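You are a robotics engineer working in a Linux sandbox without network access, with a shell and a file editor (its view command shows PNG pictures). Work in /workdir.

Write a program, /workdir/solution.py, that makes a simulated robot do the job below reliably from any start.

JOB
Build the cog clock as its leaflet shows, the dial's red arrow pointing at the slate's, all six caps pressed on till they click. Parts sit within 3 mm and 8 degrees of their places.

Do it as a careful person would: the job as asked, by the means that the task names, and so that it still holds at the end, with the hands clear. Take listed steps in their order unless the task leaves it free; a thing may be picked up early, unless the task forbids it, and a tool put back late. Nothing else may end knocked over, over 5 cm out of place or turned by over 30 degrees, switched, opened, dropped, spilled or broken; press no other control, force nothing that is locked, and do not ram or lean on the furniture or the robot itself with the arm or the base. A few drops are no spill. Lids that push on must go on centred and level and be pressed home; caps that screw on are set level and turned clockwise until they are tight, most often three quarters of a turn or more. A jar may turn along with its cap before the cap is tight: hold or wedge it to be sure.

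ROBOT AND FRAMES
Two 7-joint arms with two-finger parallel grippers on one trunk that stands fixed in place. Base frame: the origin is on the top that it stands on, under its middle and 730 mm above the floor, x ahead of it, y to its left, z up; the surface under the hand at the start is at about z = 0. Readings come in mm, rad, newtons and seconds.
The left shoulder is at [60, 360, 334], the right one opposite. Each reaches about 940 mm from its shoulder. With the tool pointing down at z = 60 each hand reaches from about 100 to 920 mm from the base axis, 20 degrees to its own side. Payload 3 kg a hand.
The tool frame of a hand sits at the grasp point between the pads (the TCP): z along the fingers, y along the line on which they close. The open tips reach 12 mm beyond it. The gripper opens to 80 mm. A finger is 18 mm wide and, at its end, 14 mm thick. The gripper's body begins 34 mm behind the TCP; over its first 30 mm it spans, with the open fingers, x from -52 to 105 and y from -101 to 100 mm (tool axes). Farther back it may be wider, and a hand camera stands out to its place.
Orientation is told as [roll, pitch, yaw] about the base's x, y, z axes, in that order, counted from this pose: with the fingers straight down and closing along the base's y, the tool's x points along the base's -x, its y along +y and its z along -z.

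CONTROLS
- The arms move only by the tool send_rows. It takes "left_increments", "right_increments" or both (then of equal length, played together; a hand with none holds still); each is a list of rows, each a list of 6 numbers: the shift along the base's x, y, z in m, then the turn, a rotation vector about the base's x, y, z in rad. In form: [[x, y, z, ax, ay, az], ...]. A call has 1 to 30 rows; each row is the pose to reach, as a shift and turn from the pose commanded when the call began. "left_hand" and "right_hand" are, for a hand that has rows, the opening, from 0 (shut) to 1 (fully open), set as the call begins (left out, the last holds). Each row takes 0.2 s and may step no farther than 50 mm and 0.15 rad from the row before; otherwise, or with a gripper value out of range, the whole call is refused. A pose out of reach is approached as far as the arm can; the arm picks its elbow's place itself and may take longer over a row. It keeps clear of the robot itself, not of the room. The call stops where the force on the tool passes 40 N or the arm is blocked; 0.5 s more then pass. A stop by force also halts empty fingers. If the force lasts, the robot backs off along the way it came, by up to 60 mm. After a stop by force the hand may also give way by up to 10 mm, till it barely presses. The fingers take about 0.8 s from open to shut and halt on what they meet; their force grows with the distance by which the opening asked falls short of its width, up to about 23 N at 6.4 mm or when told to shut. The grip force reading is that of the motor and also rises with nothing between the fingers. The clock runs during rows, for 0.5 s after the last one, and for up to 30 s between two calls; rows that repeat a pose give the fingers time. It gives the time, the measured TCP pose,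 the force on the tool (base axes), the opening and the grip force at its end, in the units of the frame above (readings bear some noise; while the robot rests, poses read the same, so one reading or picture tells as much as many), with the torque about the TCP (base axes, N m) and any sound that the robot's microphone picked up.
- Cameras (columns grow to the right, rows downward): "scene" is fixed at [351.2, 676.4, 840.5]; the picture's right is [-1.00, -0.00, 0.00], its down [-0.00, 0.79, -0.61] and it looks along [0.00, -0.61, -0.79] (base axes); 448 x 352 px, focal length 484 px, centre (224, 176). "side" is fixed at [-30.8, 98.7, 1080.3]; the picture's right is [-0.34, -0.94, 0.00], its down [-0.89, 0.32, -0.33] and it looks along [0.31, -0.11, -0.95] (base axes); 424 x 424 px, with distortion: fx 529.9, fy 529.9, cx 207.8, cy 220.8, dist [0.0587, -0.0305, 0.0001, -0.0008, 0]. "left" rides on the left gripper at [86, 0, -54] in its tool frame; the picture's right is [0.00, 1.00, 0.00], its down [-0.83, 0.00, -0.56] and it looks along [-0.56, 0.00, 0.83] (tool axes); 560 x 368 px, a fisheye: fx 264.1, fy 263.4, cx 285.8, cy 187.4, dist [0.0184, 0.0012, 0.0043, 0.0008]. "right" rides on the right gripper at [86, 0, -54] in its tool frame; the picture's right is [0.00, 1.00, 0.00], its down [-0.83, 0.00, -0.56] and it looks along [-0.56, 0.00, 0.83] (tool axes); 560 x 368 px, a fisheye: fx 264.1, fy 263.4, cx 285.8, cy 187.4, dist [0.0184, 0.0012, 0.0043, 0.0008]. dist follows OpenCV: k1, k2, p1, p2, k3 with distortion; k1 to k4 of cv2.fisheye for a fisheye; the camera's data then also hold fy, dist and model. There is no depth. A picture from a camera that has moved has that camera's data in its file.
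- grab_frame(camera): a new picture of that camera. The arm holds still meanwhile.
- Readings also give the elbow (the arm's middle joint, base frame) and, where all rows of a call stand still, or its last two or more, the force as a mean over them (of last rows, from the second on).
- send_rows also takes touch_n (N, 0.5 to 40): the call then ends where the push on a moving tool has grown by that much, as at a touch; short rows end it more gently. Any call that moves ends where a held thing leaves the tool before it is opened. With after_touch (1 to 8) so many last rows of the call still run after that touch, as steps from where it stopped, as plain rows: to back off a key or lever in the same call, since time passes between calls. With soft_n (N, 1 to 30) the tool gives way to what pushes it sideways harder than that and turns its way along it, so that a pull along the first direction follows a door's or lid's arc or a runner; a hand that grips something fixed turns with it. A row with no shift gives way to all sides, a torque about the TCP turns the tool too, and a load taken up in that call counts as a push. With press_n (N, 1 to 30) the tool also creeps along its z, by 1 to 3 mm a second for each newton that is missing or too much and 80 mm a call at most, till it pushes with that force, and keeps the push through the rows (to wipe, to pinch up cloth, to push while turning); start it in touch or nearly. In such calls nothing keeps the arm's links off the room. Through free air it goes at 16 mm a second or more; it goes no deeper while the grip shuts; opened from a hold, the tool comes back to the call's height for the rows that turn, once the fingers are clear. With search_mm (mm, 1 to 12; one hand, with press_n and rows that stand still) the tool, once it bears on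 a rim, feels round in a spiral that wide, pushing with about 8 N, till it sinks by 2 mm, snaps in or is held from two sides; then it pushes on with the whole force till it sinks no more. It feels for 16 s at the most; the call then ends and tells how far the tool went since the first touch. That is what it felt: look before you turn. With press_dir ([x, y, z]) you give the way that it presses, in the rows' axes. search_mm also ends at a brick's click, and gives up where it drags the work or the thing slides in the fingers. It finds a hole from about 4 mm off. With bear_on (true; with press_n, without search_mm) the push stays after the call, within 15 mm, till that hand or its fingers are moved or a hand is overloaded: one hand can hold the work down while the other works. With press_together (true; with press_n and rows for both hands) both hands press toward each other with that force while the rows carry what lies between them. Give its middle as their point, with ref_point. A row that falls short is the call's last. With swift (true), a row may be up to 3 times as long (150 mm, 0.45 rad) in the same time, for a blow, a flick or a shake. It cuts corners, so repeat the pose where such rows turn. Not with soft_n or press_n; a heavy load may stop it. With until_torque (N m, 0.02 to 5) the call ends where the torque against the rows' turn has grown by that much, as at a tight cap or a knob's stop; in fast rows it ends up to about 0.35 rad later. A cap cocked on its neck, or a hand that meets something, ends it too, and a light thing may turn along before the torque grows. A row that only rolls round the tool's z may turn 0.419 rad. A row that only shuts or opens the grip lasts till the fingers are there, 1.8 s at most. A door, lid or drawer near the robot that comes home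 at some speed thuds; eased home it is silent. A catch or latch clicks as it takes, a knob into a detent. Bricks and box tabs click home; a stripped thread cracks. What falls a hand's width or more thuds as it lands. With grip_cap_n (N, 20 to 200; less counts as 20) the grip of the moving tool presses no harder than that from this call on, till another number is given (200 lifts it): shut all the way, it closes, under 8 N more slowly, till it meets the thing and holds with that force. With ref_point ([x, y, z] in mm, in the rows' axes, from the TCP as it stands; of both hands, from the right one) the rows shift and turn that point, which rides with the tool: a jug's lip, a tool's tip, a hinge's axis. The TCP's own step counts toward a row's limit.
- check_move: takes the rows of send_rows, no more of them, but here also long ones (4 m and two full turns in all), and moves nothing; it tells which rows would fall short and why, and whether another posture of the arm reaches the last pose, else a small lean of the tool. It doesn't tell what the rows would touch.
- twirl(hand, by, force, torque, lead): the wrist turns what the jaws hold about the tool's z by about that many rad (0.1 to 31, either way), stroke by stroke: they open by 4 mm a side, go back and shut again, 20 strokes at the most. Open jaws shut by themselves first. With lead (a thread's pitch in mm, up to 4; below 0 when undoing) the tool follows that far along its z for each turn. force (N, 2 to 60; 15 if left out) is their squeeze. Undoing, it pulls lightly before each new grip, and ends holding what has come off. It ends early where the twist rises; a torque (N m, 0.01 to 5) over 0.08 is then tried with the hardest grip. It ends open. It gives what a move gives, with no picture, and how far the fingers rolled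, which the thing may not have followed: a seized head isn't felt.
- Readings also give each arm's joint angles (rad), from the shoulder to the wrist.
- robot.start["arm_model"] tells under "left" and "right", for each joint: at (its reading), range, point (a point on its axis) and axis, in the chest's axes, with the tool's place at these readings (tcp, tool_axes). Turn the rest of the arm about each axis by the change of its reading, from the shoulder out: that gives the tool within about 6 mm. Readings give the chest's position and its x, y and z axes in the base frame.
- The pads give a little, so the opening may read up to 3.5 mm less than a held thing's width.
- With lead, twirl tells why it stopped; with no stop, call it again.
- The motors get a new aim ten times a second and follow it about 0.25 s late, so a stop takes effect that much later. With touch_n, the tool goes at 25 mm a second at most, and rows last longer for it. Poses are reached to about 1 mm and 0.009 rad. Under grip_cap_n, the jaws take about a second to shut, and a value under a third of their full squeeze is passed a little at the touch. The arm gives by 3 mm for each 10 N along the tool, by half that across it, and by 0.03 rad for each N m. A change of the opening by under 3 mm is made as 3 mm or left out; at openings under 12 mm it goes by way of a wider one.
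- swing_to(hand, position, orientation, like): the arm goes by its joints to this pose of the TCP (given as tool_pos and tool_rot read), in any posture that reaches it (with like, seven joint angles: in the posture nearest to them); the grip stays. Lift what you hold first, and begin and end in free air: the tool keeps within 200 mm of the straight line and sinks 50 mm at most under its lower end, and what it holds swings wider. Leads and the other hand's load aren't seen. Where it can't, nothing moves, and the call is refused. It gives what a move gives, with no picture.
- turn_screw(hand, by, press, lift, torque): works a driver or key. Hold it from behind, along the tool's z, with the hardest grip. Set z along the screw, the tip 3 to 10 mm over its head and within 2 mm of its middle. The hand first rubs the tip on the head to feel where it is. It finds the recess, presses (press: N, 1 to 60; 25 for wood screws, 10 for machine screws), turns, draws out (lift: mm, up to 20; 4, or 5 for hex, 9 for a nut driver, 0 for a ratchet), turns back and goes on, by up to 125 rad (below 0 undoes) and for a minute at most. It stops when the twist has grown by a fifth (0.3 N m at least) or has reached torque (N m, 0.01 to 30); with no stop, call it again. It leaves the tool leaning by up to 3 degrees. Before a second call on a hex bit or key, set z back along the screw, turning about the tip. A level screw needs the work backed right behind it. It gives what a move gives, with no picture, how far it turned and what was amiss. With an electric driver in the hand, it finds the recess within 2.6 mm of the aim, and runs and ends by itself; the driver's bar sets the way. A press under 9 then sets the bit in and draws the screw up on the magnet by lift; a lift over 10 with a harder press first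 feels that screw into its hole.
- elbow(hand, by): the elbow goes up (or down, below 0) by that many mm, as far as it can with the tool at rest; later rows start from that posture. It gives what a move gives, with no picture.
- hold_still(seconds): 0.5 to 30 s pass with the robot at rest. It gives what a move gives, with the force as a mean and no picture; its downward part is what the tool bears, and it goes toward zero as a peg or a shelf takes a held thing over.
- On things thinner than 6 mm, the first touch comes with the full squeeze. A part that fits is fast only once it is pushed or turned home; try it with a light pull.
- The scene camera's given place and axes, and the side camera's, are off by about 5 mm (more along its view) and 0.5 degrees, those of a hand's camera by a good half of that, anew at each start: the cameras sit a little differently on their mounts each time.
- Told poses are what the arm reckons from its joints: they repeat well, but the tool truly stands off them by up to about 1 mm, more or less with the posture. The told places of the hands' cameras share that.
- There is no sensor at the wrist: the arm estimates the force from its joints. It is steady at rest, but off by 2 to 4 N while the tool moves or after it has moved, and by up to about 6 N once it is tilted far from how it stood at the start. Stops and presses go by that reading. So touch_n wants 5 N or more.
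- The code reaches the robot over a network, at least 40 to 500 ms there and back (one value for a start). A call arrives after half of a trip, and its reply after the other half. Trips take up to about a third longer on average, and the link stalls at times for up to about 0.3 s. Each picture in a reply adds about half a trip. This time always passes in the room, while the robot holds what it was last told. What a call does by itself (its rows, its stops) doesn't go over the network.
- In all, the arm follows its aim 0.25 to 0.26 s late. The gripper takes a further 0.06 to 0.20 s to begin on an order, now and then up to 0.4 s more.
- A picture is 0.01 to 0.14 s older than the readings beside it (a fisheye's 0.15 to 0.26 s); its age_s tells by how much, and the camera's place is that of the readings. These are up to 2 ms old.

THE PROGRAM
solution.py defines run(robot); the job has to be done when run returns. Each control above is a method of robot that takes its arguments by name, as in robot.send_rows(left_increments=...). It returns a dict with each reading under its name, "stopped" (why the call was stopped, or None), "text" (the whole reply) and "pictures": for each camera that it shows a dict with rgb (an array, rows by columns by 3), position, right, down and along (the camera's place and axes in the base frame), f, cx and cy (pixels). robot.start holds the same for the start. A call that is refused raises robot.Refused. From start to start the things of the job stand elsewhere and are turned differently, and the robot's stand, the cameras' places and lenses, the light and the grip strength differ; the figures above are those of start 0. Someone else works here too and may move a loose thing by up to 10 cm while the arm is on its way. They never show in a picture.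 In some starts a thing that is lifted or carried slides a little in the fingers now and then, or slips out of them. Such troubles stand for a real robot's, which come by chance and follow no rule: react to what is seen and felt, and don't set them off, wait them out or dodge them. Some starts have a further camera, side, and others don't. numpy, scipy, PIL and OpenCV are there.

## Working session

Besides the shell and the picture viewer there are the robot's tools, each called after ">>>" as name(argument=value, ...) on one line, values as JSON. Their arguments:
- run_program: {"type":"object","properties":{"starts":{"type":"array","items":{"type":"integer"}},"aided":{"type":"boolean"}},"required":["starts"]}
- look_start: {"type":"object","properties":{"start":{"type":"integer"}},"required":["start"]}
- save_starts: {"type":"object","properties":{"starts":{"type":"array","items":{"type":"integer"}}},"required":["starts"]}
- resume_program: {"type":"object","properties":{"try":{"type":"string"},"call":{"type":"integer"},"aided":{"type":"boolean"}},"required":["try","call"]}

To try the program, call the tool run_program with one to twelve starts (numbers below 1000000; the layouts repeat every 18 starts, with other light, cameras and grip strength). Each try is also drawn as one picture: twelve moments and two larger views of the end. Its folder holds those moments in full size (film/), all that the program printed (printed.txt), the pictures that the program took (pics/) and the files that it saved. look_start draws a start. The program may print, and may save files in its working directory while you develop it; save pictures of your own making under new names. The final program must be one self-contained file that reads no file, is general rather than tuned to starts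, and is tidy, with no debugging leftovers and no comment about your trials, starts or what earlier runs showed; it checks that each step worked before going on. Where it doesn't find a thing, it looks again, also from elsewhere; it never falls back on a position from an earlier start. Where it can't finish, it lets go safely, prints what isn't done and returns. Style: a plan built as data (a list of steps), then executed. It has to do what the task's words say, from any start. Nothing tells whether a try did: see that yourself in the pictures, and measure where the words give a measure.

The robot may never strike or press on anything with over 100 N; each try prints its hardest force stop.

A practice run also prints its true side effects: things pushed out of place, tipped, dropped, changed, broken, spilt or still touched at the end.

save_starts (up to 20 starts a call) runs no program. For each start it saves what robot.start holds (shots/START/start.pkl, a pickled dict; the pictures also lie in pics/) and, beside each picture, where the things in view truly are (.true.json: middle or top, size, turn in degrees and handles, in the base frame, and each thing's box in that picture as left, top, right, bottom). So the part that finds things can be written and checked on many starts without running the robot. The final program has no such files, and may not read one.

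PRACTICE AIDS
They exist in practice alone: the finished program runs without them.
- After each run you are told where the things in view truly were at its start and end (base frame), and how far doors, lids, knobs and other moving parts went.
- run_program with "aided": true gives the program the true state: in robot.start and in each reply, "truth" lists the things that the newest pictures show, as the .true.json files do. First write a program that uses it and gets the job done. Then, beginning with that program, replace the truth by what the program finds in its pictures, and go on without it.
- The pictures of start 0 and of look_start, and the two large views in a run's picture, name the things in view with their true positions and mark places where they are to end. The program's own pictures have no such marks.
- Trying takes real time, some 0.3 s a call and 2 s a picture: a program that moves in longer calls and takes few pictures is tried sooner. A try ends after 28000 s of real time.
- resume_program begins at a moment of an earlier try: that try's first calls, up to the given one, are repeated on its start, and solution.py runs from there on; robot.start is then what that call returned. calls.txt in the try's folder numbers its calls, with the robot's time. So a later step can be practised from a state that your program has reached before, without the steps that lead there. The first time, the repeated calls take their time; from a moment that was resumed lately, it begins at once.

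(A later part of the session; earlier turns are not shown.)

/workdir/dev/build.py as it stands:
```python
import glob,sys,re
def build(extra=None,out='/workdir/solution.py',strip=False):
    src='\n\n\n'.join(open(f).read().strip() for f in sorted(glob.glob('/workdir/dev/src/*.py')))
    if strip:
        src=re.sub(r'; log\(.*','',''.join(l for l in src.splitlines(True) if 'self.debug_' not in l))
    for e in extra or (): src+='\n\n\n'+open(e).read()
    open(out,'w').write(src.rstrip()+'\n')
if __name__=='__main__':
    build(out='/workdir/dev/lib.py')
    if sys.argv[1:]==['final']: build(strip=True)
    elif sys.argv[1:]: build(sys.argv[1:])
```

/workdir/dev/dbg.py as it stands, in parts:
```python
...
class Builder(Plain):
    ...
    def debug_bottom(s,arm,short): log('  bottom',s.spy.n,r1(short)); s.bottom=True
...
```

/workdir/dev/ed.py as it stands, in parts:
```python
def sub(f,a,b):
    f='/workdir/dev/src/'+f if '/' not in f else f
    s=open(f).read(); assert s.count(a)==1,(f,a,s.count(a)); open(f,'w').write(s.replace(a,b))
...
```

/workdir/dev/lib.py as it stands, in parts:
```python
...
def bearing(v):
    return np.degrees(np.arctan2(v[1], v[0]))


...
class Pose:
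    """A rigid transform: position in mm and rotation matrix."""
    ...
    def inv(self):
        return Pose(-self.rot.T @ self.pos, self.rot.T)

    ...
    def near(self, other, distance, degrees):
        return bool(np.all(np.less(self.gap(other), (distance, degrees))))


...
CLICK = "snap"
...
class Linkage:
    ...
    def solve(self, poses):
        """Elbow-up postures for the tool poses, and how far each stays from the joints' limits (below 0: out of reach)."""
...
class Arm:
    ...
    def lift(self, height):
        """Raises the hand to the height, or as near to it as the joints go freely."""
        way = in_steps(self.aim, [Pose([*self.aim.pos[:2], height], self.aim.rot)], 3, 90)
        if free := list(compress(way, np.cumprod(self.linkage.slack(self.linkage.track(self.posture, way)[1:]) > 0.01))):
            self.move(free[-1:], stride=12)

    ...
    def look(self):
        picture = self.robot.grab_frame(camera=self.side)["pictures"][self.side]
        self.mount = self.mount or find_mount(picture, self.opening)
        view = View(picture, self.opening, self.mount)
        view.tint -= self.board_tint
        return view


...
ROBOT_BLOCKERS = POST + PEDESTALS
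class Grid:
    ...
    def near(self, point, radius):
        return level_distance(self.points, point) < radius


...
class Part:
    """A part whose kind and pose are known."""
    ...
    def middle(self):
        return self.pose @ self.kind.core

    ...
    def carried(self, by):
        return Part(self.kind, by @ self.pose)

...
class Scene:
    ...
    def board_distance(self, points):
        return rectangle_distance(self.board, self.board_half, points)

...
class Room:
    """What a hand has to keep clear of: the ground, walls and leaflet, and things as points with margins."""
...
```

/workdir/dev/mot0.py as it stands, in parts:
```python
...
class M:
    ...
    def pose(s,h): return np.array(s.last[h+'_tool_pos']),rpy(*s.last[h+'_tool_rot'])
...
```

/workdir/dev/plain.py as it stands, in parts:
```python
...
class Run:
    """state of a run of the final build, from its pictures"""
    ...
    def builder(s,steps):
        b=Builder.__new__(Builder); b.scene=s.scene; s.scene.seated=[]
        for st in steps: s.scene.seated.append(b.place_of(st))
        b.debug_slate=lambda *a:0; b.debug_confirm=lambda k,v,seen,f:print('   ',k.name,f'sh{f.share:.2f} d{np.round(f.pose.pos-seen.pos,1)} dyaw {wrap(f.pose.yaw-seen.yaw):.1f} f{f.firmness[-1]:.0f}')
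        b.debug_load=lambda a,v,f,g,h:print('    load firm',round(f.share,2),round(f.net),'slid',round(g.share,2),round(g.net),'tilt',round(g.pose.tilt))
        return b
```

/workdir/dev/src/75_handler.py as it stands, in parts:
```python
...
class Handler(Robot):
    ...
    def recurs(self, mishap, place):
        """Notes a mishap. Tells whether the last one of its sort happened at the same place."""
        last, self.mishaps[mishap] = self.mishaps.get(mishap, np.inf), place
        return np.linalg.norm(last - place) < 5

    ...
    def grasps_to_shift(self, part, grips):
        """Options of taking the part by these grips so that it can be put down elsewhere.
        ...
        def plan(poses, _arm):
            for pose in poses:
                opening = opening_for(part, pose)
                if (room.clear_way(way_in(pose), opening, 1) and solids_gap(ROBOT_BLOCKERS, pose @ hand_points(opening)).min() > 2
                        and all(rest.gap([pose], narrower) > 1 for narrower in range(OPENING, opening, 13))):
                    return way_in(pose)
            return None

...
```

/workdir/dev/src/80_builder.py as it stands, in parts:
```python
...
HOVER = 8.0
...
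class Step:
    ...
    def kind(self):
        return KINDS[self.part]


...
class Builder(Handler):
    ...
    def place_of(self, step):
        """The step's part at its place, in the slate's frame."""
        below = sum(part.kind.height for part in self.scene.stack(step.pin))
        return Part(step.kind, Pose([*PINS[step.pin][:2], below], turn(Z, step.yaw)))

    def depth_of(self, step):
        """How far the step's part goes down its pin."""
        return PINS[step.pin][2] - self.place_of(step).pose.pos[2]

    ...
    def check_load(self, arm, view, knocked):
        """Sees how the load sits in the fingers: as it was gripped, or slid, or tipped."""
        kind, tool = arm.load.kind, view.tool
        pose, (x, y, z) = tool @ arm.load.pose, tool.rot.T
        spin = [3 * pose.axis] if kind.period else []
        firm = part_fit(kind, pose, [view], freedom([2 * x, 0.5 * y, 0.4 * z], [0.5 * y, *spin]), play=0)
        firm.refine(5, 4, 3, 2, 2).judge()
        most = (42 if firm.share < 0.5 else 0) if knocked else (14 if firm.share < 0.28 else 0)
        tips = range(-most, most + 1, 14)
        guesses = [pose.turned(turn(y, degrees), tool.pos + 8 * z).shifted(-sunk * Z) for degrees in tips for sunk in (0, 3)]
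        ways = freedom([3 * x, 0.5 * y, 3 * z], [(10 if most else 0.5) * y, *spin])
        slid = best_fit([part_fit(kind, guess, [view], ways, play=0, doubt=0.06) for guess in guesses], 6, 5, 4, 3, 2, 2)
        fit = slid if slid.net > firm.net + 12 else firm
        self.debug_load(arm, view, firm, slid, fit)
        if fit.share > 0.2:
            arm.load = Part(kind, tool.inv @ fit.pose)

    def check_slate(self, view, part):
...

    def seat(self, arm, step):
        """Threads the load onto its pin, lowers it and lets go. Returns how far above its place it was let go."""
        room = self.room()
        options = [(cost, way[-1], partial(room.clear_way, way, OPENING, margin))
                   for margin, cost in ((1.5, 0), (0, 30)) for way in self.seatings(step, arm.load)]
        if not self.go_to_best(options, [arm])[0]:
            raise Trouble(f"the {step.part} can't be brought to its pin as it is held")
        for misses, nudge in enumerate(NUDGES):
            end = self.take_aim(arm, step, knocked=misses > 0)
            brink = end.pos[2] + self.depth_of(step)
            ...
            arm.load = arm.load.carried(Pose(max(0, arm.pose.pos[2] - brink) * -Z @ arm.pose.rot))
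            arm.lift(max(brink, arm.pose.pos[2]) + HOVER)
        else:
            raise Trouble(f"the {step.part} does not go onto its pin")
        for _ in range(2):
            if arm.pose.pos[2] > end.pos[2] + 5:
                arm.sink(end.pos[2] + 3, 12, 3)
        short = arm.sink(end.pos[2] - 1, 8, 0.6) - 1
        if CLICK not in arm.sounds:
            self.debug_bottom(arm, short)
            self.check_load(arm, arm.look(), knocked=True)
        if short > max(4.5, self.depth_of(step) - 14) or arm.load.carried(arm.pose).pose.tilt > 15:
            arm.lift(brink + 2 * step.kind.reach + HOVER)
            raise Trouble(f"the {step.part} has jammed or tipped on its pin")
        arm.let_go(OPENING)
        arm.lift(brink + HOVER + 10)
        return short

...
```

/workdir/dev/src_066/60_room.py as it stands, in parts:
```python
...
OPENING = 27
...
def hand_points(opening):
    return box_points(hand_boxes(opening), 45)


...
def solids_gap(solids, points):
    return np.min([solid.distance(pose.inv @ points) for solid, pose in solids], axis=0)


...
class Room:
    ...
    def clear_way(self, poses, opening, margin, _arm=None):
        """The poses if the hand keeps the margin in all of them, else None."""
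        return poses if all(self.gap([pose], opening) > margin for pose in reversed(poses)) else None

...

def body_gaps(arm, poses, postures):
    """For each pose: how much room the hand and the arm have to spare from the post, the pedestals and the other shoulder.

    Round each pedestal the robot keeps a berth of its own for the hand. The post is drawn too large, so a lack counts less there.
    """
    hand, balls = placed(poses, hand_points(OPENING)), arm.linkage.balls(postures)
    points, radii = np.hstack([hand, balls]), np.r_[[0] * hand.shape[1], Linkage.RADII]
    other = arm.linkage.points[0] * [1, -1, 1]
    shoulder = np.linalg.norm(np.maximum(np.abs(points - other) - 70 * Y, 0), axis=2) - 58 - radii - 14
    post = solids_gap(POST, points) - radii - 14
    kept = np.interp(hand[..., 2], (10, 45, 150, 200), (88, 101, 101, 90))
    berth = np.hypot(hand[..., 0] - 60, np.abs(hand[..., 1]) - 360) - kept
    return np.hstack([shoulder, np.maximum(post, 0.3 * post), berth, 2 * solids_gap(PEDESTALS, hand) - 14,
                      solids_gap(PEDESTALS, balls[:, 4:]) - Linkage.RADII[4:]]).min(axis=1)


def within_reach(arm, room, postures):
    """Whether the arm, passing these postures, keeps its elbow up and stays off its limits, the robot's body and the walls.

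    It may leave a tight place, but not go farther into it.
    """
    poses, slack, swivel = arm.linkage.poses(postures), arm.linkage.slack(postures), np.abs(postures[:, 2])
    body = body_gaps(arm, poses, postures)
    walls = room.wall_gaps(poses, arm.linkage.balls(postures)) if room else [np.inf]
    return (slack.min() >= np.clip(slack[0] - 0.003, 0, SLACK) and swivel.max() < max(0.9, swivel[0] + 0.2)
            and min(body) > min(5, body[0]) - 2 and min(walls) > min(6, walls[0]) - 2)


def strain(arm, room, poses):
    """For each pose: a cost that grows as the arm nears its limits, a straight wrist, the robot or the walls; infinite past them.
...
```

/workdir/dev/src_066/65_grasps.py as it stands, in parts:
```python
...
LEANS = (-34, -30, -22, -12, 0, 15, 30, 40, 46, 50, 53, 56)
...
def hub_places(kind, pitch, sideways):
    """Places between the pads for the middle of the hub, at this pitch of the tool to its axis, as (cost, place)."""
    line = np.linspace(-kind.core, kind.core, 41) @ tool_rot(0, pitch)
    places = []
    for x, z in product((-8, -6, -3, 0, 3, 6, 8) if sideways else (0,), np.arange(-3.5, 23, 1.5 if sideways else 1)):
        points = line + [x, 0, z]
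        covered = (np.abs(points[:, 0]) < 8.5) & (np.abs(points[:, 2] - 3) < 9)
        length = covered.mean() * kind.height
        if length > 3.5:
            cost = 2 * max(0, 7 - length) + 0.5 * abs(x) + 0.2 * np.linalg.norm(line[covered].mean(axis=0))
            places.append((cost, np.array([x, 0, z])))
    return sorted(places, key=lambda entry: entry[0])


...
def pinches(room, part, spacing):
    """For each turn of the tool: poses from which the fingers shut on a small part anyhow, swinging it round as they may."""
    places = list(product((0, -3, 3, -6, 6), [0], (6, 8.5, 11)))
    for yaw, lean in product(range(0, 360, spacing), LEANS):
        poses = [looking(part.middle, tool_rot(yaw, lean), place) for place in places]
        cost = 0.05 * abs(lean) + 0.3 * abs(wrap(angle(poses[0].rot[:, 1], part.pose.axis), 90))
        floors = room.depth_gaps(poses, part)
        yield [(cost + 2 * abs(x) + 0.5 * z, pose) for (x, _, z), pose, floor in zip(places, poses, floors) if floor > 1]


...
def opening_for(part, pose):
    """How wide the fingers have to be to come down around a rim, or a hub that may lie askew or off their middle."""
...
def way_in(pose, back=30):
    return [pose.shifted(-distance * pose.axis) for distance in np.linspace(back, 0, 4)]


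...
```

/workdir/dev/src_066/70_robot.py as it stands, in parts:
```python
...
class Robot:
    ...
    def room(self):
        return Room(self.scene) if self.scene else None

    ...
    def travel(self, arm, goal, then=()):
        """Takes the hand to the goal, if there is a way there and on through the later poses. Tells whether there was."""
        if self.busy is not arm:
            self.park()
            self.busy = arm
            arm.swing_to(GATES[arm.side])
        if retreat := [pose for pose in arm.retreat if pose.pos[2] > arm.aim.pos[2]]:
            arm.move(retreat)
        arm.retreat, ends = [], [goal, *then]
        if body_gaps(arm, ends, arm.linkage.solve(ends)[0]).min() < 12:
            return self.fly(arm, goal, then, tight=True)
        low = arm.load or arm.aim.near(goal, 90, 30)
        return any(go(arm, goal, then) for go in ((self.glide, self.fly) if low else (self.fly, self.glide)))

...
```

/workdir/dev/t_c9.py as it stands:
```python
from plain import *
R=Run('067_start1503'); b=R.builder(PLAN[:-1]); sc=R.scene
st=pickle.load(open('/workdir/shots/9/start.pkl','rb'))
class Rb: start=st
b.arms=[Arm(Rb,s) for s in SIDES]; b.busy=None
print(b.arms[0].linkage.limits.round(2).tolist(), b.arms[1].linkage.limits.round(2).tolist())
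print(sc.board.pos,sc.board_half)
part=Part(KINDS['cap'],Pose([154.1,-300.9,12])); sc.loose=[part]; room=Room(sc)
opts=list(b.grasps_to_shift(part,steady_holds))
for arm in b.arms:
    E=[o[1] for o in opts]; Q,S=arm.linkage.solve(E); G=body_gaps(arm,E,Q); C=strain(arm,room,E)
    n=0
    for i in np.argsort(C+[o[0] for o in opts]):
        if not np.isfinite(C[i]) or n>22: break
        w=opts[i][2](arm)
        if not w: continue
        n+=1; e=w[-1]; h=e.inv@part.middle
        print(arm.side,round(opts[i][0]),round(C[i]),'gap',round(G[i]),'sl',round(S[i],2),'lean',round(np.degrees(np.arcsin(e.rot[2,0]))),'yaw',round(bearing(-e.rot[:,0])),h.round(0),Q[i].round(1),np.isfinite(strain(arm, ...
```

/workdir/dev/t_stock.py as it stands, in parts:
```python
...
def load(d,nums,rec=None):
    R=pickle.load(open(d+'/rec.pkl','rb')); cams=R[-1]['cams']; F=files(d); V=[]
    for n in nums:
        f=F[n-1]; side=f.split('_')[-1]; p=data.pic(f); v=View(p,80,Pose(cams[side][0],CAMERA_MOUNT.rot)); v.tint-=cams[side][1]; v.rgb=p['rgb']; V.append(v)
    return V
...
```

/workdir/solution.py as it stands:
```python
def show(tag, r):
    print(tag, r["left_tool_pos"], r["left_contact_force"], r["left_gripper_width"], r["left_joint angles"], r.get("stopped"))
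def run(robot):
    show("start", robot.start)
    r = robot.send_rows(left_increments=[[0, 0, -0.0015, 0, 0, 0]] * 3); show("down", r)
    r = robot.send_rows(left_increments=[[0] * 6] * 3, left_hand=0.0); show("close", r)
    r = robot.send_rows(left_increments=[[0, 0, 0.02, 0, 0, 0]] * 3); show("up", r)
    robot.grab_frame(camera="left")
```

```bash
cd /workdir && cat > dev/e1.py <<'E'
from ed import *
sub('80_builder.py','''        """Sees how the load sits in the fingers: as it was gripped, or slid, or tipped."""''',
'''        """Sees how the load sits in the fingers: as it was gripped, or slid, or tipped. Returns how much of it shows."""''')
sub('80_builder.py','''        if fit.share > 0.2:
            arm.load = Part(kind, tool.inv @ fit.pose)
''','''        if fit.share > 0.2 or fit.net > firm.net + 30:
            arm.load = Part(kind, tool.inv @ fit.pose)
        return fit.share
''')
sub('80_builder.py','''        if CLICK not in arm.sounds:
            self.debug_bottom(arm, short)
            self.check_load(arm, arm.look(), knocked=True)
        if short > max(4.5, self.depth_of(step) - 14) or arm.load.carried(arm.pose).pose.tilt > 15:
            arm.lift(brink + 2 * step.kind.reach + HOVER)
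''','''        self.debug_bottom(arm, short)
        if short > max(4.5, self.depth_of(step) - 14) or CLICK not in arm.sounds and self.has_tipped(arm, step):
            arm.lift(brink + 2 * step.kind.reach + HOVER)
''')
sub('80_builder.py','''    def seat(self, arm, step):
''','''    def has_tipped(self, arm, step):
        """Whether the load has tipped against its pin. It is also thought so the first time that it can't be made out there."""
        unseen = self.check_load(arm, arm.look(), knocked=True) < 0.12
        return arm.load.carried(arm.pose).pose.tilt > 15 or unseen and not self.recurs("obscure", self.place_of(step).middle)

    def seat(self, arm, step):
''')
sub('65_grasps.py','''    """Places between the pads for the middle of the hub, at this pitch of the tool to its axis, as (cost, place)."""
''','''    """Places between the pads for the middle of the hub, at this pitch of the tool to its axis, as (cost, place).

    The pads have to reach well past a cap's dome, on which they would wedge.
    """
''')
sub('65_grasps.py','''        if length > 3.5:
''','''        if length > (6 if kind.family == "cap" else 3.5):
''')
sub('65_grasps.py','''    """For each turn of the tool: poses from which the fingers shut on a small part anyhow, swinging it round as they may."""
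    places = list(product((0, -3, 3, -6, 6), [0], (6, 8.5, 11)))
    for yaw, lean in product(range(0, 360, spacing), LEANS):
''','''    """For each turn of the tool: poses from which the fingers shut on a small part anyhow, swinging it round as they may.

    Leaning the most, they may also nip it with their very tips.
    """
    for yaw, lean in product(range(0, 360, spacing), LEANS):
        places = [*product((0, -3, 3, -6, 6), [0], (6, 8.5, 11))] + [(-6, 0, 15)] * (lean == max(LEANS))
''')
sub('60_room.py','''def body_gaps(arm, poses, postures):
    """For each pose: how much room the hand and the arm have to spare from the post, the pedestals and the other shoulder.

    Round each pedestal the robot keeps a berth of its own for the hand. The post is drawn too large, so a lack counts less there.
    """
''','''def berth_gaps(points):
    """How far points of a hand stay outside the berth that the robot keeps round its pedestals."""
    kept = np.interp(points[..., 2], (10, 45, 150, 200), (88, 101, 101, 90))
    return np.hypot(points[..., 0] - 60, np.abs(points[..., 1]) - 360) - kept


def body_gaps(arm, poses, postures):
    """For each pose: how much room the hand and the arm have to spare from the post, the pedestals and the other shoulder.

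    The post is drawn too large, so a lack counts less there.
    """
''')
sub('60_room.py','''    kept = np.interp(hand[..., 2], (10, 45, 150, 200), (88, 101, 101, 90))
    berth = np.hypot(hand[..., 0] - 60, np.abs(hand[..., 1]) - 360) - kept
    return np.hstack([shoulder, np.maximum(post, 0.3 * post), berth, 2''','''    return np.hstack([shoulder, np.maximum(post, 0.3 * post), berth_gaps(hand), 2''')
sub('60_room.py','swivel.max() < max(0.9, swivel[0] + 0.2)','swivel.max() < max(0.9, 1.5 * swivel[0])')
sub('70_robot.py','''        low = arm.load or arm.aim.near(goal, 90, 30)
''','''        low = (arm.load or arm.aim.near(goal, 90, 30)) and abs(arm.posture[2]) < 0.8
''')
sub('75_handler.py','''                opening = opening_for(part, pose)
                if (room.clear_way(way_in(pose), opening, 1) and solids_gap(ROBOT_BLOCKERS, pose @ hand_points(opening)).min() > 2
                        and all(''','''                opening = opening_for(part, pose)
                hand = pose @ hand_points(opening)
                apart = solids_gap(ROBOT_BLOCKERS, hand).min() > 2 and (opening == OPENING or berth_gaps(hand).min() > 3.5)
                if (apart and room.clear_way(way_in(pose), opening, 1)
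                        and all(''')
E
cd dev && python e1.py && rm e1.py && sed -i 's/log(.  bottom.,s.spy.n,r1(short)); s.bottom=True/log("  bottom",s.spy.n,r1(short)); s.bottom=True/' dbg.py && python build.py dbg.py && cat >> t_c9.py <<'E'
print('pinches')
opts=list(b.grasps_to_shift(part,pinches))
for arm in b.arms:
    E=[o[1] for o in opts]; Q,S=arm.linkage.solve(E); G=body_gaps(arm,E,Q); C=strain(arm,room,E); n=0
    for i in np.argsort(C+[o[0] for o in opts]):
        if not np.isfinite(C[i]) or n>6: break
        w=opts[i][2](arm)
        if not w: continue
        n+=1; e=w[-1]; h=e.inv@part.middle
        print(arm.side,round(opts[i][0]),round(C[i]),'gap',round(G[i]),'lean',round(np.degrees(np.arcsin(e.rot[2,0]))),'yaw',round(bearing(-e.rot[:,0])),h.round(0))
E
sed -i 's/n>22/n>6/' t_c9.py && python t_c9.py
```

```text
[[-2.86, 2.86], [-1.73, 1.73], [-2.86, 2.86], [0.1, 3.04], [-2.86, 2.86], [-0.58, 3.12], [-3.65, 2.08]] [[-2.86, 2.86], [-1.73, 1.73], [-2.86, 2.86], [0.1, 3.04], [-2.86, 2.86], [-0.58, 3.12], [-3.65, 2.08]]
[304.12510911  -1.45476924  12.        ] [164.76790341 369.54935907]
left 12 24 gap 3 sl 0.86 lean 56 yaw 30 [-8.  0. 11.] [1.1 0.9 0.1 1.7 1.3 0.9 0.7] True
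left 12 25 gap 3 sl 0.89 lean 56 yaw 35 [-8.  0. 12.] [1.1 0.8 0.1 1.7 1.4 0.8 0.7] True
left 12 33 gap 2 sl 0.84 lean 56 yaw 25 [-8.  0. 12.] [1.1 0.9 0.1 1.7 1.2 1.  0.7] True
left 12 35 gap 1 sl 0.9 lean 56 yaw 40 [-8.  0. 11.] [1.1 0.8 0.2 1.8 1.5 0.8 0.7] True
left 38 15 gap 5 sl 0.85 lean 56 yaw 40 [-8. 26. 12.] [1.1 0.9 0.2 1.7 1.4 0.8 0.7] True
left 12 42 gap 0 sl 0.81 lean 56 yaw 20 [-8. -0. 11.] [1.2 0.9 0.1 1.6 1.1 1.1 0.7] True
left 12 44 gap 0 sl 0.91 lean 56 yaw 45 [-8.  0. 11.] [1.1 0.8 0.2 1.8 1.5 0.7 0.6] True
right 12 38 gap 3 sl 0.16 lean 56 yaw 30 [-8.  0. 11.] [ 0.5  0.3  0.   2.9  0.   0.9 -0. ] True
right 12 40 gap 3 sl 0.16 lean 56 yaw 35 [-8.  0. 12.] [ 0.6  0.3 -0.   2.9 -0.   0.9  0. ] True
right 12 48 gap 2 sl 0.16 lean 56 yaw 25 [-8.  0. 12.] [ 0.5  0.3  0.   2.9  0.1  0.9 -0. ] True
right 12 49 gap 1 sl 0.16 lean 56 yaw 40 [-8.  0. 11.] [ 0.6  0.3 -0.   2.9 -0.1  0.9  0. ] True
right 38 29 gap 5 sl 0.17 lean 56 yaw 40 [-8. 26. 12.] [ 0.5  0.3 -0.   2.9 -0.2  0.9  0. ] True
right 12 57 gap 0 sl 0.16 lean 56 yaw 20 [-8. -0. 11.] [ 0.4  0.3  0.   2.9  0.1  0.9 -0. ] True
right 38 33 gap 4 sl 0.17 lean 56 yaw 35 [-8. 26. 11.] [ 0.5  0.3 -0.   2.9 -0.1  0.9  0. ] True
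pinches
left 22 13 gap 7 lean 56 yaw 30 [-6.  0. 15.]
left 22 13 gap 7 lean 56 yaw 35 [-6.  0. 15.]
left 22 14 gap 6 lean 56 yaw 25 [-6.  0. 15.]
left 22 15 gap 5 lean 56 yaw 40 [-6.  0. 15.]
left 22 16 gap 4 lean 56 yaw 20 [-6.  0. 15.]
left 22 16 gap 4 lean 56 yaw 45 [-6.  0. 15.]
left 22 23 gap 3 lean 56 yaw 15 [-6.  0. 15.]
right 22 26 gap 7 lean 56 yaw 30 [-6.  0. 15.]
right 22 26 gap 7 lean 56 yaw 35 [-6.  0. 15.]
right 22 28 gap 6 lean 56 yaw 25 [-6.  0. 15.]
right 22 28 gap 5 lean 56 yaw 40 [-6.  0. 15.]
right 22 29 gap 4 lean 56 yaw 20 [-6.  0. 15.]
right 22 29 gap 4 lean 56 yaw 45 [-6.  0. 15.]
right 22 37 gap 3 lean 56 yaw 15 [-6.  0. 15.]
```

```bash
cd /workdir && head -c 2500 dev/t_audit2.py; echo; grep -h "^ take.* cap .*hub" runs/0[56]*/log.txt | grep -o "'hub', \[[^]]*\], 'tilt', [0-9]*" | awk -F'[][,]' '{z=$5+0; if(z>12.3) print $3,$5,$8}' | sort | uniq -c | tr '\n' ';'
```

```text
from recs import *
from multiprocessing import Pool
class C(B):
    def debug_confirm(s,*a): pass
def one(d):
    out=[]
    try: R=load(d)
    except Exception as e: return out
    for i,r in enumerate(R):
        if r['what']!='confirm' or not r['file']: continue
        b=C(r); b.scene.board,b.scene.board_half=Pose(*r['board'][0]),r['board'][1]
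        step=r['step']; place=b.place_of(step); v=view(r)
        stack=[p for p in r['seated'] if np.hypot(*(p.pose.pos-place.pose.pos)[:2])<1]
        for p in stack:
            if p.kind.family=='spacer': continue
            b.scene.seated=r["seated"]
            try: sh,hi,tu=b.inspect(p.carried(b.scene.slate),v,0)
            except Trouble: continue
            out.append((d.split('/')[-1],r['pic'],step.part,p.kind.name,sh,hi,tu))
    return out
if __name__=='__main__':
    ds=sorted(glob.glob('/workdir/runs/062_*')+glob.glob('/workdir/runs/04[6-9]_*')+glob.glob('/workdir/runs/050_*'))
    ds=[d for d in ds if os.path.exists(d+'/rec.pkl')]
    with Pool(4) as P: out=sum(P.map(one,ds),[])
    pickle.dump(out,open('/tmp/audit.pkl','wb'))
    from collections import defaultdict
    G=defaultdict(list)
    for o in out: G[o[2],o[3]].append(o)
    for k,v in G.items():
        a=np.array([o[4:] for o in v]); print(k,len(v),'share min/10%/med',np.round(np.percentile(a[:,0],[0,10,50]),2),'high',np.round(np.percentile(a[:,1],[0,50,100]),1),'turn',np.round(np.percentile(a[:,2],[0,10,50,90,100]),1))
        if k[1] in('dial','hour hand','minute hand'):
            for o in v:
                if o[4]<0.3 or abs(o[6])>4 or abs(o[5])>2: print('    ',o[:2],np.round(o[4:],2))

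      1 -0.0  12.4  40;      1 -0.3  14.0  12;      1 -5.6  12.6  46;      1 -7.4  12.4  46;      1 -7.8  13.1  46;      1 -8.0  13.0  56;      1 -8.0  13.1  47;      1 -8.1  12.6  46;      1 -8.1  13.5  46;      1 -8.3  12.4  56;      1 0.0  13.6  12;      1 0.3  14.0  12;      1 0.4  12.5  25;
```

```bash
cd /workdir && cat > dev/t_caps.py <<'E'
from plain import *
import re
from multiprocessing import Pool
def one(job):
    d,pic=job
    r=[r for r in load(d) if r['what']=='take' and r['pic']==pic][0]
    R=Run(d.split('/')[-1]); b=R.builder([]); sc=R.scene; sc.slate=r['slate']; sc.seated=r['seated']
    st=pickle.load(open(f"/workdir/shots/{int(d.split('start')[-1])%18}/start.pkl",'rb'))
    class Rb: start=st
    b.arms=[Arm(Rb,s) for s in SIDES]; b.busy=None
    part=Part(KINDS['cap'],Pose(*r['part'][1])); sc.loose=[part]; room=Room(sc); out=f"{d[-13:]} {part.middle.round()} tilt {part.pose.tilt:.0f} edge {sc.board_distance(part.middle):.0f}"
    for g in steady_holds,pinches:
        opts=list(b.grasps_to_shift(part,g)); found=[]
        for arm in b.arms:
            E=[o[1] for o in opts]; C=strain(arm,room,E); G=body_gaps(arm,E,arm.linkage.solve(E)[0]); n=0
            for i in np.argsort(C+[o[0] for o in opts]):
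                if not np.isfinite(C[i]) or n>0: break
                if w:=opts[i][2](arm):
                    n+=1; e=w[-1]; found.append(f"{arm.side[0]} c{opts[i][0]:.0f}+{C[i]:.0f} g{G[i]:.0f} l{np.degrees(np.arcsin(e.rot[2,0])):.0f} {(e.inv@part.middle).round().astype(int).tolist()}")
        out+=f"\n    {g.__name__[:6]} "+' | '.join(found)
    return out
if __name__=='__main__':
    J=[]
    for f in sorted(glob.glob('/workdir/runs/0[456]*/log.txt')):
        for l in open(f):
            m=re.match(r" take \d+ cap .*'hub', \[(.*?)\].*\) p(\d+)",l)
            if m and float(m.group(1).split(',')[2])>12.3 and os.path.exists(f[:-7]+'rec.pkl'): J.append((f[:-8],int(m.group(2))))
    def safe(j):
        try: return one(j)
        except Exception as e: return f'{j} {e!r}'
    with Pool(4) as p: print('\n'.join(p.map(safe,J)))
E
cd dev && sed -i 's/^    def safe(j):/def safe(j):/; s/^        try: return one(j)/    try: return one(j)/; s/^        except Exception as e: return/    except Exception as e: return/; s/^    with Pool(4) as p: print/with Pool(4) as p: print/' t_caps.py && nproc && time python t_caps.py
```

```text
2
/044_start412 [ 173. -139.    6.] tilt 180 edge 17
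    steady l c73+0 g21 l-22 [3, 0, 11] | r c76+0 g54 l40 [-8, 0, 8]
    pinche l c6+0 g20 l15 [0, 0, 11] | r c14+0 g67 l40 [-6, 0, 8]
/044_start427 [ 157. -178.    6.] tilt 180 edge 35
    steady l c76+3 g17 l40 [-3, 0, 12] | r c76+3 g21 l40 [-3, 0, 11]
    pinche l c6+10 g10 l-12 [0, 0, 11] | r c14+3 g21 l40 [-3, 0, 11]
/050_start623 [ 388. -191.   18.] tilt 0 edge -132
    steady l c0+0 g53 l0 [0, 0, 8] | r c2+0 g133 l15 [0, 0, 10]
    pinche l c4+0 g53 l0 [0, 0, 8] | r c6+0 g134 l15 [0, 0, 11]
ns/051_start8 [ 202. -118.   18.] tilt 0 edge -61
    steady l c1+0 g33 l-12 [0, 0, 10] | r c5+0 g38 l30 [-3, 0, 12]
    pinche l c6+0 g26 l-12 [0, 0, 11] | r c7+4 g21 l-22 [0, 0, 11]
062_start1009 [  58. -169.    6.] tilt 0 edge 134
    steady l c6+28 g2 l50 [-6, 0, 10] | r c12+20 g4 l56 [-8, 0, 11]
    pinche l c22+24 g3 l56 [-6, 0, 15] | r c22+19 g7 l56 [-6, 0, 15]
062_start1030 [ 172. -197.    6.] tilt 180 edge 19
    steady l c76+5 g15 l40 [-3, 0, 12] | r c82+3 g58 l46 [-8, 0, 12]
    pinche l c14+5 g15 l40 [-3, 0, 11] | r c14+10 g59 l40 [-6, 0, 8]
062_start1090 [ 164. -239.    8.] tilt 166 edge 26
    steady l c129+2 g18 l45 [-8, 0, 12] | r c127+12 g27 l46 [-8, 0, 10]
    pinche l c10+9 g11 l40 [0, 0, 11] | r c8+18 g21 l40 [-3, 0, 8]
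062_start1090 [ 422. -255.   20.] tilt 85 edge -98
    steady l c18+1 g66 l-12 [-3, 0, 10] | r c13+0 g112 l40 [0, 0, 12]
    pinche l c5+0 g66 l0 [0, 0, 6] | r c7+0 g157 l15 [0, 0, 8]
062_start1183 [ 156. -178.    6.] tilt 180 edge 34
    steady l c76+4 g16 l40 [-3, 0, 12] | r c76+4 g21 l40 [-3, 0, 12]
    pinche l c6+10 g10 l-12 [0, 0, 11] | r c14+3 g20 l40 [-3, 0, 11]
062_start1205 [ 119. -222.    6.] tilt 0 edge 20
    steady l c22+20 g5 l-22 [6, 13, 9] | r c8+26 g18 l46 [-8, 0, 11]
    pinche l c31+19 g5 l-22 [6, 13, 8] | r c39+36 g16 l40 [-6, -26, 8]
062_start1205 [  14. -196.    6.] tilt 0 edge 125
    steady l c12+191 g-7 l56 [-8, 0, 11] | r c12+94 g-6 l56 [-8, 0, 11]
    pinche l c22+184 g-6 l56 [-6, 0, 15] | r c22+91 g-5 l56 [-6, 0, 15]
062_start1213 [160. 257.   7.] tilt 171 edge 26
    steady l c82+22 g14 l46 [-8, 0, 11] | r c82+9 g11 l46 [-8, 0, 11]
    pinche l c20+24 g13 l46 [-6, 0, 11] | r c15+13 g7 l40 [-3, 0, 11]
s/065_start10 [ 165. -237.    8.] tilt 167 edge 27
    steady l c87+2 g18 l45 [-8, 0, 12] | r c87+15 g30 l45 [-8, 0, 12]
    pinche l c9+9 g15 l40 [-6, 0, 6] | r c8+18 g23 l40 [-6, 0, 6]
067_start1536 [180. 154.   6.] tilt 0 edge 10
    steady l c5+3 g65 l40 [-8, 0, 8] | r c5+0 g20 l40 [-8, 0, 8]
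    pinche l c13+13 g55 l30 [-6, 0, 8] | r c6+5 g15 l15 [-3, 0, 8]
067_start1538 [253. 360.  18.] tilt 0 edge -59
    steady l c6+0 g72 l50 [-6, 0, 10] | r c3+1 g19 l-22 [0, 0, 11]
    pinche l c19+0 g70 l50 [-6, 0, 9] | r c7+1 g19 l-22 [0, 0, 11]
real	2m13.665s
user	3m56.156s
sys	0m8.018s
```

```bash
cd /workdir && python dev/build.py dev/dbg.py && python -c "import ast;ast.parse(open('solution.py').read())"
```

```text
(no output)
```

>>> run_program(starts=[1428,1503,1536,1485], aided=true)

```text
start 1428: the program ran to its end; ended at 1805 s after 1348 calls; force stops 0; side effects: none; picture: runs/071_start1428/film.png
truly, at the start (base frame, mm): slate plaque middle [412.0, -117.0, 52.0], turned 1.0 degrees; big brass wheel middle [532.0, 219.0, 15.0], turned 61.0 degrees; copper wheel middle [370.0, 199.0, 18.0], turned 90.0 degrees; short spacer middle [208.0, 203.0, 17.0], turned 22.0 degrees; big steel wheel middle [522.0, -458.0, 18.0], turned -172.0 degrees; teal wheel middle [435.0, -327.0, 18.0], turned 56.0 degrees; short spacer middle [245.0, 206.0, 17.0], turned -75.0 degrees; small brass wheel middle [378.0, 127.0, 18.0], turned -129.0 degrees; middle spacer middle [159.0, 203.0, 10.0], turned -124.0 degrees; tall spacer middle [297.0, 216.0, 27.0], turned -49.0 degrees; clock dial middle [332.0, -411.0, 18.0], turned 82.0 degrees; hour hand middle [189.0, -242.0, 17.0], turned 147.0 degrees; minute hand middle [213.0, -149.0, 17.0], turned 66.0 degrees; pearl cap middle [147.0, 121.0, 6.0], turned 64.0 degrees; pearl cap middle [58.0, -203.0, 6.0], turned -124.0 degrees; pearl cap middle [181.0, 85.0, 6.0], turned -101.0 degrees
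truly, at the end (base frame, mm): slate plaque middle [415.0, -118.0, 52.0], turned 0.0 degrees; big brass wheel middle [351.0, -88.0, 30.0], turned 121.0 degrees; copper wheel middle [339.0, -142.0, 40.0], turned 73.0 degrees; short spacer middle [493.0, -100.0, 29.0], turned 11.0 degrees; big steel wheel middle [477.0, -151.0, 30.0], turned -72.0 degrees; teal wheel middle [493.0, -100.0, 40.0], turned -179.0 degrees; short spacer middle [339.0, -142.0, 29.0], turned -166.0 degrees; small brass wheel middle [464.0, -65.0, 50.0], turned 120.0 degrees; middle spacer middle [465.0, -65.0, 34.0], turned -108.0 degrees; tall spacer middle [415.0, -117.0, 39.0], turned -43.0 degrees; clock dial middle [415.0, -118.0, 60.0], turned -1.0 degrees; hour hand middle [406.0, -111.0, 71.0], turned 55.0 degrees; minute hand middle [430.0, -110.0, 80.0], turned -60.0 degrees; pearl cap middle [339.0, -142.0, 52.0], turned 61.0 degrees; pearl cap middle [351.0, -88.0, 42.0], turned -8.0 degrees; pearl cap middle [415.0, -118.0, 91.0], turned -105.0 degrees
big steel wheel: the big steel wheel has slid too far in the fingers
big steel wheel: the big steel wheel has slid too far in the fingers
big steel wheel: the big steel wheel does not show where it was
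small brass wheel: the small brass wheel has jammed or tipped on its pin
minute hand: the minute hand has jammed or tipped on its pin
The clock is built.

start 1503: the program ran to its end; ended at 1513 s after 980 calls; force stops 0; side effects: none; picture: runs/071_start1503/film.png
truly, at the start (base frame, mm): slate plaque middle [315.0, 0.0, 52.0], turned -90.0 degrees; big brass wheel middle [330.0, 300.0, 18.0], turned -123.0 degrees; copper wheel middle [402.0, 171.0, 18.0], turned -103.0 degrees; short spacer middle [153.0, 156.0, 17.0], turned -19.0 degrees; big steel wheel middle [457.0, -331.0, 18.0], turned -93.0 degrees; teal wheel middle [427.0, -235.0, 18.0], turned -17.0 degrees; short spacer middle [158.0, 200.0, 17.0], turned -78.0 degrees; small brass wheel middle [315.0, 190.0, 18.0], turned -90.0 degrees; middle spacer middle [131.0, 248.0, 10.0], turned -68.0 degrees; tall spacer middle [103.0, 168.0, 15.0], turned 104.0 degrees; clock dial middle [259.0, -278.0, 18.0], turned 155.0 degrees; hour hand middle [112.0, 46.0, 5.0], turned -128.0 degrees; minute hand middle [173.0, -52.0, 17.0], turned -167.0 degrees; pearl cap middle [63.0, 159.0, 6.0], turned -140.0 degrees; pearl cap middle [187.0, -144.0, 18.0], turned 114.0 degrees; pearl cap middle [-29.0, 111.0, 6.0], turned -106.0 degrees
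truly, at the end (base frame, mm): slate plaque middle [314.0, -1.0, 52.0], turned -90.0 degrees; big brass wheel middle [344.0, 63.0, 30.0], turned -90.0 degrees; copper wheel middle [402.0, 171.0, 18.0], turned -103.0 degrees; short spacer middle [290.0, 75.0, 29.0], turned 108.0 degrees; big steel wheel middle [279.0, -63.0, 30.0], turned -19.0 degrees; teal wheel middle [332.0, -100.0, 45.0], turned -81.0 degrees; short spacer middle [330.0, -80.0, 29.0], turned -77.0 degrees; small brass wheel middle [315.0, 190.0, 18.0], turned -90.0 degrees; middle spacer middle [366.0, -52.0, 34.0], turned -95.0 degrees; tall spacer middle [314.0, -1.0, 39.0], turned 106.0 degrees; clock dial middle [259.0, -278.0, 18.0], turned 155.0 degrees; hour hand middle [112.0, 46.0, 5.0], turned -128.0 degrees; minute hand middle [206.0, -98.0, 17.0], turned -170.0 degrees; pearl cap middle [63.0, 159.0, 6.0], turned -140.0 degrees; pearl cap middle [187.0, -144.0, 18.0], turned 114.0 degrees; pearl cap middle [-29.0, 111.0, 6.0], turned -106.0 degrees
tall spacer: the tall spacer slipped out of the fingers
teal wheel: the teal wheel slipped out of the fingers
Stopping: no teal wheel is to be found.
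Not done: the teal wheel on the right pin.
Not done: the copper wheel on the left pin.
Not done: the small brass wheel on the upper right pin.
Not done: the cap on the lower right pin.
Not done: the cap on the upper left pin.
Not done: the cap on the left pin.
Not done: the cap on the right pin.
Not done: the cap on the upper right pin.
Not done: the dial on the centre pin.
Not done: the hour hand on the centre pin.
Not done: the minute hand on the centre pin.
Not done: the cap on the centre pin.

start 1536: the program ran to its end; ended at 1622 s after 1282 calls; force stops 0; side effects: none; picture: runs/071_start1536/film.png
truly, at the start (base frame, mm): slate plaque middle [412.0, -117.0, 52.0], turned 1.0 degrees; big brass wheel middle [532.0, 219.0, 15.0], turned 61.0 degrees; copper wheel middle [370.0, 199.0, 18.0], turned 90.0 degrees; short spacer middle [208.0, 203.0, 17.0], turned 22.0 degrees; big steel wheel middle [522.0, -458.0, 18.0], turned -172.0 degrees; teal wheel middle [435.0, -327.0, 18.0], turned 56.0 degrees; short spacer middle [245.0, 206.0, 17.0], turned -75.0 degrees; small brass wheel middle [378.0, 127.0, 18.0], turned -129.0 degrees; middle spacer middle [159.0, 203.0, 10.0], turned -124.0 degrees; tall spacer middle [297.0, 216.0, 27.0], turned -49.0 degrees; clock dial middle [332.0, -411.0, 18.0], turned 82.0 degrees; hour hand middle [189.0, -242.0, 17.0], turned 147.0 degrees; minute hand middle [213.0, -149.0, 17.0], turned 66.0 degrees; pearl cap middle [147.0, 121.0, 6.0], turned 64.0 degrees; pearl cap middle [58.0, -203.0, 6.0], turned -124.0 degrees; pearl cap middle [181.0, 85.0, 6.0], turned -101.0 degrees
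truly, at the end (base frame, mm): slate plaque middle [416.0, -118.0, 52.0], turned 1.0 degrees; big brass wheel middle [352.0, -88.0, 30.0], turned 61.0 degrees; copper wheel middle [340.0, -142.0, 40.0], turned 74.0 degrees; short spacer middle [340.0, -143.0, 29.0], turned 82.0 degrees; big steel wheel middle [478.0, -152.0, 30.0], turned -143.0 degrees; teal wheel middle [494.0, -100.0, 40.0], turned -89.0 degrees; short spacer middle [494.0, -100.0, 29.0], turned 3.0 degrees; small brass wheel middle [466.0, -65.0, 50.0], turned 122.0 degrees; middle spacer middle [466.0, -65.0, 34.0], turned -106.0 degrees; tall spacer middle [416.0, -118.0, 39.0], turned -46.0 degrees; clock dial middle [416.0, -118.0, 60.0], turned 2.0 degrees; hour hand middle [407.0, -112.0, 71.0], turned 58.0 degrees; minute hand middle [431.0, -109.0, 80.0], turned -59.0 degrees; pearl cap middle [340.0, -143.0, 52.0], turned 64.0 degrees; pearl cap middle [352.0, -89.0, 42.0], turned -115.0 degrees; pearl cap middle [416.0, -118.0, 91.0], turned -99.0 degrees
short spacer: the short spacer slipped out of the fingers
short spacer: the short spacer has jammed or tipped on its pin
The clock is built.

start 1485: the program ran to its end; ended at 2010 s after 1386 calls; force stops 0; side effects: none; picture: runs/071_start1485/film.png
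truly, at the start (base frame, mm): slate plaque middle [315.0, 0.0, 52.0], turned -90.0 degrees; big brass wheel middle [330.0, 300.0, 18.0], turned -123.0 degrees; copper wheel middle [402.0, 171.0, 18.0], turned -103.0 degrees; short spacer middle [153.0, 156.0, 17.0], turned -19.0 degrees; big steel wheel middle [457.0, -331.0, 18.0], turned -93.0 degrees; teal wheel middle [427.0, -235.0, 18.0], turned -17.0 degrees; short spacer middle [158.0, 200.0, 17.0], turned -78.0 degrees; small brass wheel middle [315.0, 190.0, 18.0], turned -90.0 degrees; middle spacer middle [131.0, 248.0, 10.0], turned -68.0 degrees; tall spacer middle [103.0, 168.0, 15.0], turned 104.0 degrees; clock dial middle [259.0, -278.0, 18.0], turned 155.0 degrees; hour hand middle [112.0, 46.0, 5.0], turned -128.0 degrees; minute hand middle [173.0, -52.0, 17.0], turned -167.0 degrees; pearl cap middle [63.0, 159.0, 6.0], turned -140.0 degrees; pearl cap middle [187.0, -144.0, 18.0], turned 114.0 degrees; pearl cap middle [-29.0, 111.0, 6.0], turned -106.0 degrees
truly, at the end (base frame, mm): slate plaque middle [316.0, 3.0, 52.0], turned -90.0 degrees; big brass wheel middle [346.0, 67.0, 30.0], turned -90.0 degrees; copper wheel middle [292.0, 79.0, 40.0], turned -161.0 degrees; short spacer middle [292.0, 79.0, 29.0], turned 115.0 degrees; big steel wheel middle [282.0, -59.0, 30.0], turned -90.0 degrees; teal wheel middle [333.0, -75.0, 40.0], turned -91.0 degrees; short spacer middle [333.0, -75.0, 29.0], turned -81.0 degrees; small brass wheel middle [368.0, -47.0, 50.0], turned -88.0 degrees; middle spacer middle [368.0, -47.0, 34.0], turned -138.0 degrees; tall spacer middle [316.0, 3.0, 39.0], turned 102.0 degrees; clock dial middle [316.0, 3.0, 60.0], turned -91.0 degrees; hour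 hand middle [322.0, 12.0, 71.0], turned -31.0 degrees; minute hand middle [325.0, -12.0, 79.0], turned -150.0 degrees; pearl cap middle [292.0, 79.0, 52.0], turned -172.0 degrees; pearl cap middle [282.0, -59.0, 42.0], turned 67.0 degrees; pearl cap middle [333.0, -75.0, 52.0], turned -93.0 degrees
hour hand: the fingers met something on their way to the hour hand
hour hand: the fingers met something on their way to the hour hand
The clock is built.
```

```bash
cd /workdir && awk '/STEP .* teal/{f=1} f' runs/071_start1503/log.txt | grep -v "  slate" | cut -c1-250 | head -50; echo; sed -n 1,30p runs/071_start1428/log.txt | grep -v "  slate" | cut -c1-280
```

```text
STEP 425 teal wheel right t 632 cpu 51
 examine 440 p55 [425.1, -235.6, 17.0] 10 -> ('teal wheel', [426.0, -235.3, 18.0], 'e[-1.0, -0.3, 0.0] tilt 0/0 ey 0.1') 2s
 take 450 teal wheel 72 ('right', 14.8, 'hub', [0.2, -0.0, 12.1], 'tilt', 12, 'yaw', -2, 'j', [0.2, 0.1, 2.6]) p56 sh0.76 d[0.2, -0.4] 1s
  # 453 send_rows {} [330.4, -82.6, 89.6] F [0.6, -1.6, -1.2] w 0.0 the held thing left the tool 
  TROUBLE the teal wheel slipped out of the fingers
 examine 465 p58 [329.7, -80.0, 30.1] 40 -> None 19s
 stock 546 13 slate [313.0, -2.5, 24.0] -90.5
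 stock 622 12 slate [313.0, -2.4, 24.0] -90.5
 examine 635 p86 [399.2, 166.4, 17.0] 10 -> ('copper wheel', [401.4, 170.0, 18.0], 'e[-0.6, -1.0, 0.0] tilt 0/0 ey -0.4') 3s
 examine 649 p88 [315.2, 188.4, 17.0] 10 -> ('small brass wheel', [314.4, 188.8, 18.0], 'e[-0.5, -1.2, 0.0] tilt 0/0 ey -0.5') 3s
 examine 659 p90 [60.7, 159.2, 5.0] 10 -> ('cap', [62.4, 158.3, 6.0], 'e[-0.5, -0.7, 0.0] tilt 0/0 ey 0.0') 2s
 examine 673 p92 [111.7, 43.6, 5.0] 10 -> ('hour hand', [120.1, 38.5, 4.5], 'e[-0.4, -0.7, -0.5] tilt 180/180 ey -103.2') 5s
 examine 687 p94 [184.4, -144.3, 17.0] 10 -> ('cap', [186.5, -144.9, 18.0], 'e[-0.5, -0.9, 0.0] tilt 0/0 ey 0.0') 2s
 examine 696 p96 [-32.0, 110.7, 5.0] 10 -> ('cap', [-29.0, 109.8, 6.0], 'e[0.1, -1.2, 0.0] tilt 0/0 ey 0.0') 2s
 examine 715 p98 [50.8, -128.0, 5.0] 10 -> ('cap', [51.4, -128.7, 6.0], 'tilt 0') 2s
 examine 736 p100 [-25.7, 207.3, 5.0] 10 -> ('cap', [-22.7, 205.5, 6.0], 'tilt 0') 2s
 examine 755 p102 [257.1, -279.6, 17.0] 10 -> ('dial', [258.4, -278.3, 18.0], 'e[-0.6, -0.3, 0.0] tilt 0/0 ey -0.4') 3s
 examine 769 p104 [152.3, -301.6, 17.0] 10 -> ('cap', [154.2, -300.5, 18.0], 'tilt 0') 3s
 examine 783 p106 [203.4, -83.0, 17.0] 10 -> ('minute hand', [202.3, -81.8, 16.5], 'e[-0.8, -0.3, -0.5] tilt 0/0 ey 0.1') 6s
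 examine 802 p108 [460.7, 363.2, 17.0] 10 -> None 3s
 examine 816 p110 [369.8, 81.0, 33.0] 34 -> None 18s
 examine 830 p112 [313.8, 81.6, 33.0] 34 -> None 14s
 examine 849 p114 [257.8, 82.1, 30.0] 34 -> None 9s
 examine 863 p116 [369.3, 25.1, 30.0] 34 -> None 18s
 examine 875 p118 [313.3, 25.6, 30.0] 34 -> None 14s
 examine 889 p120 [257.3, 26.1, 30.0] 34 -> None 9s
 examine 903 p122 [368.8, -30.9, 30.0] 34 -> None 8s
 examine 917 p124 [312.8, -30.4, 30.0] 34 -> None 14s
 examine 931 p126 [256.8, -29.9, 30.0] 34 -> None 17s
 examine 945 p128 [368.3, -86.9, 30.0] 34 -> None 9s
 examine 964 p130 [312.3, -86.4, 30.0] 34 -> None 13s
 examine 974 p132 [256.3, -85.9, 33.0] 34 -> None 18s
FAILED no teal wheel is to be found
END 980 p132 t 1513 cpu 283

STEP 4 big steel wheel lower right t 6 cpu 1
 stock 36 18 slate [413.9, -117.3, 24.0] 0.5
 examine 50 p11 [522.5, -460.7, 5.0] 10 -> ('big steel wheel', [523.3, -458.2, 18.2], 'e[1.3, -0.2, 0.2] tilt 20/21 ey -0.8') 2s
 take 60 big steel wheel 72 ('right', 15.2, 'hub', [-0.2, 0.0, 10.3], 'tilt', 20, 'yaw', -77, 'j', [0.5, -0.0, 2.2]) p12 sh0.49 d[-0.2, -0.1] 1s
  load 65 p13 firm sh0.59 net148 d[0.4, -0.0, -0.1] r[-0.2, 0.8] e[1.3, -0.5, 1.2] tilt 0/1 ey -0.5 | -44
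  # 69 send_rows {'touch_n': 10} [478.5, -149.3, 58.8] F [-0.3, -0.4, -0.9] w 15.2 touch 
  entry 69 False nudge,brink (0, 0) [0.0, 0.2] at [-0.8, 0.5] depth 1.4 right
  load 71 p14 firm sh0.27 net-63 d[-1.1, -0.5, -0.0] r[0.1, 2.8] e[2.0, -0.3, 0.9] tilt 9/10 ey 0.3 | SLID sh0.56 net74 d[0.3, 0.0, -0.4] r[9.0, 2.0]
  TROUBLE the big steel wheel has slid too far in the fingers
  # 78 send_rows {'touch_n': 7} [314.6, 48.5, 28.8] F [-0.6, 0.6, 1.4] w 15.2 touch 
 aside 80 [314.1, 47.6, 18.2] tilt 0
 examine 95 p16 [314.1, 47.6, 18.2] 12 -> ('big steel wheel', [316.8, 47.6, 18.0], 'e[1.8, -0.4, 0.0] tilt 0/0 ey 0.1') 2s
 take 106 big steel wheel 72 ('right', 14.8, 'hub', [0.2, 0.0, 10.3], 'tilt', 0, 'yaw', -22, 'j', [0.4, 0.0, 2.4]) p17 sh0.47 d[-0.1, -0.1] 1s
  load 111 p18 firm sh0.60 net155 d[0.8, -0.1, -0.2] r[-0.1, -0.5] e[2.2, -0.6, 0.8] tilt 0/0 ey -0.2 | -40
  TROUBLE the big steel wheel has slid too far in the fingers
 aside 119 [492.4, -573.0, 6.1] tilt 0
 examine 130 p20 [492.4, -573.0, 6.1] 12 -> ('big steel wheel', [495.2, -571.9, 6.0], 'e[1.2, -0.9, -0.0] tilt 0/0 ey -0.7') 2s
  pre-grasp p21 sh0.02 d[2.3, 3.6]
  TROUBLE the big steel wheel does not show where it was
 examine 147 p23 [495.2, -571.9, 6.0] 10 -> None 2s
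 stock 216 20 slate [413.7, -117.1, 24.0] 0.4
 examine 234 p38 [436.4, -542.5, 5.0] 10 -> ('big steel wheel', [436.0, -543.8, 6.0], 'e[1.0, -0.8, 0.0] tilt 0/0 ey -0.2') 2s
 take 244 big steel wheel 72 ('right', 14.8, 'hub', [-0.1, -0.0, 12.3], 'tilt', 12, 'yaw', 167, 'j', [0.3, -0.0, 2.5]) p39 sh0.47 d[-0.8, -0.3] 1s
  load 250 p40 firm sh0.49 net57 d[-1.6, -0.1, -0.2] r[-0.1, 0.3] e[1.6, -0.8, 0.5] tilt 0/0 ey -0.9 | -32
  # 254 send_rows {'touch_n': 10} [473.2, -145.7, 61.4] F [0.5, -0.7, 1.8] w 14.8 touch 
  # 255 send_rows {'touch_n': 10} [473.2, -145.7, 61.4] F [-0.2, -0.7, 1.4] w 14.8 touch 
```

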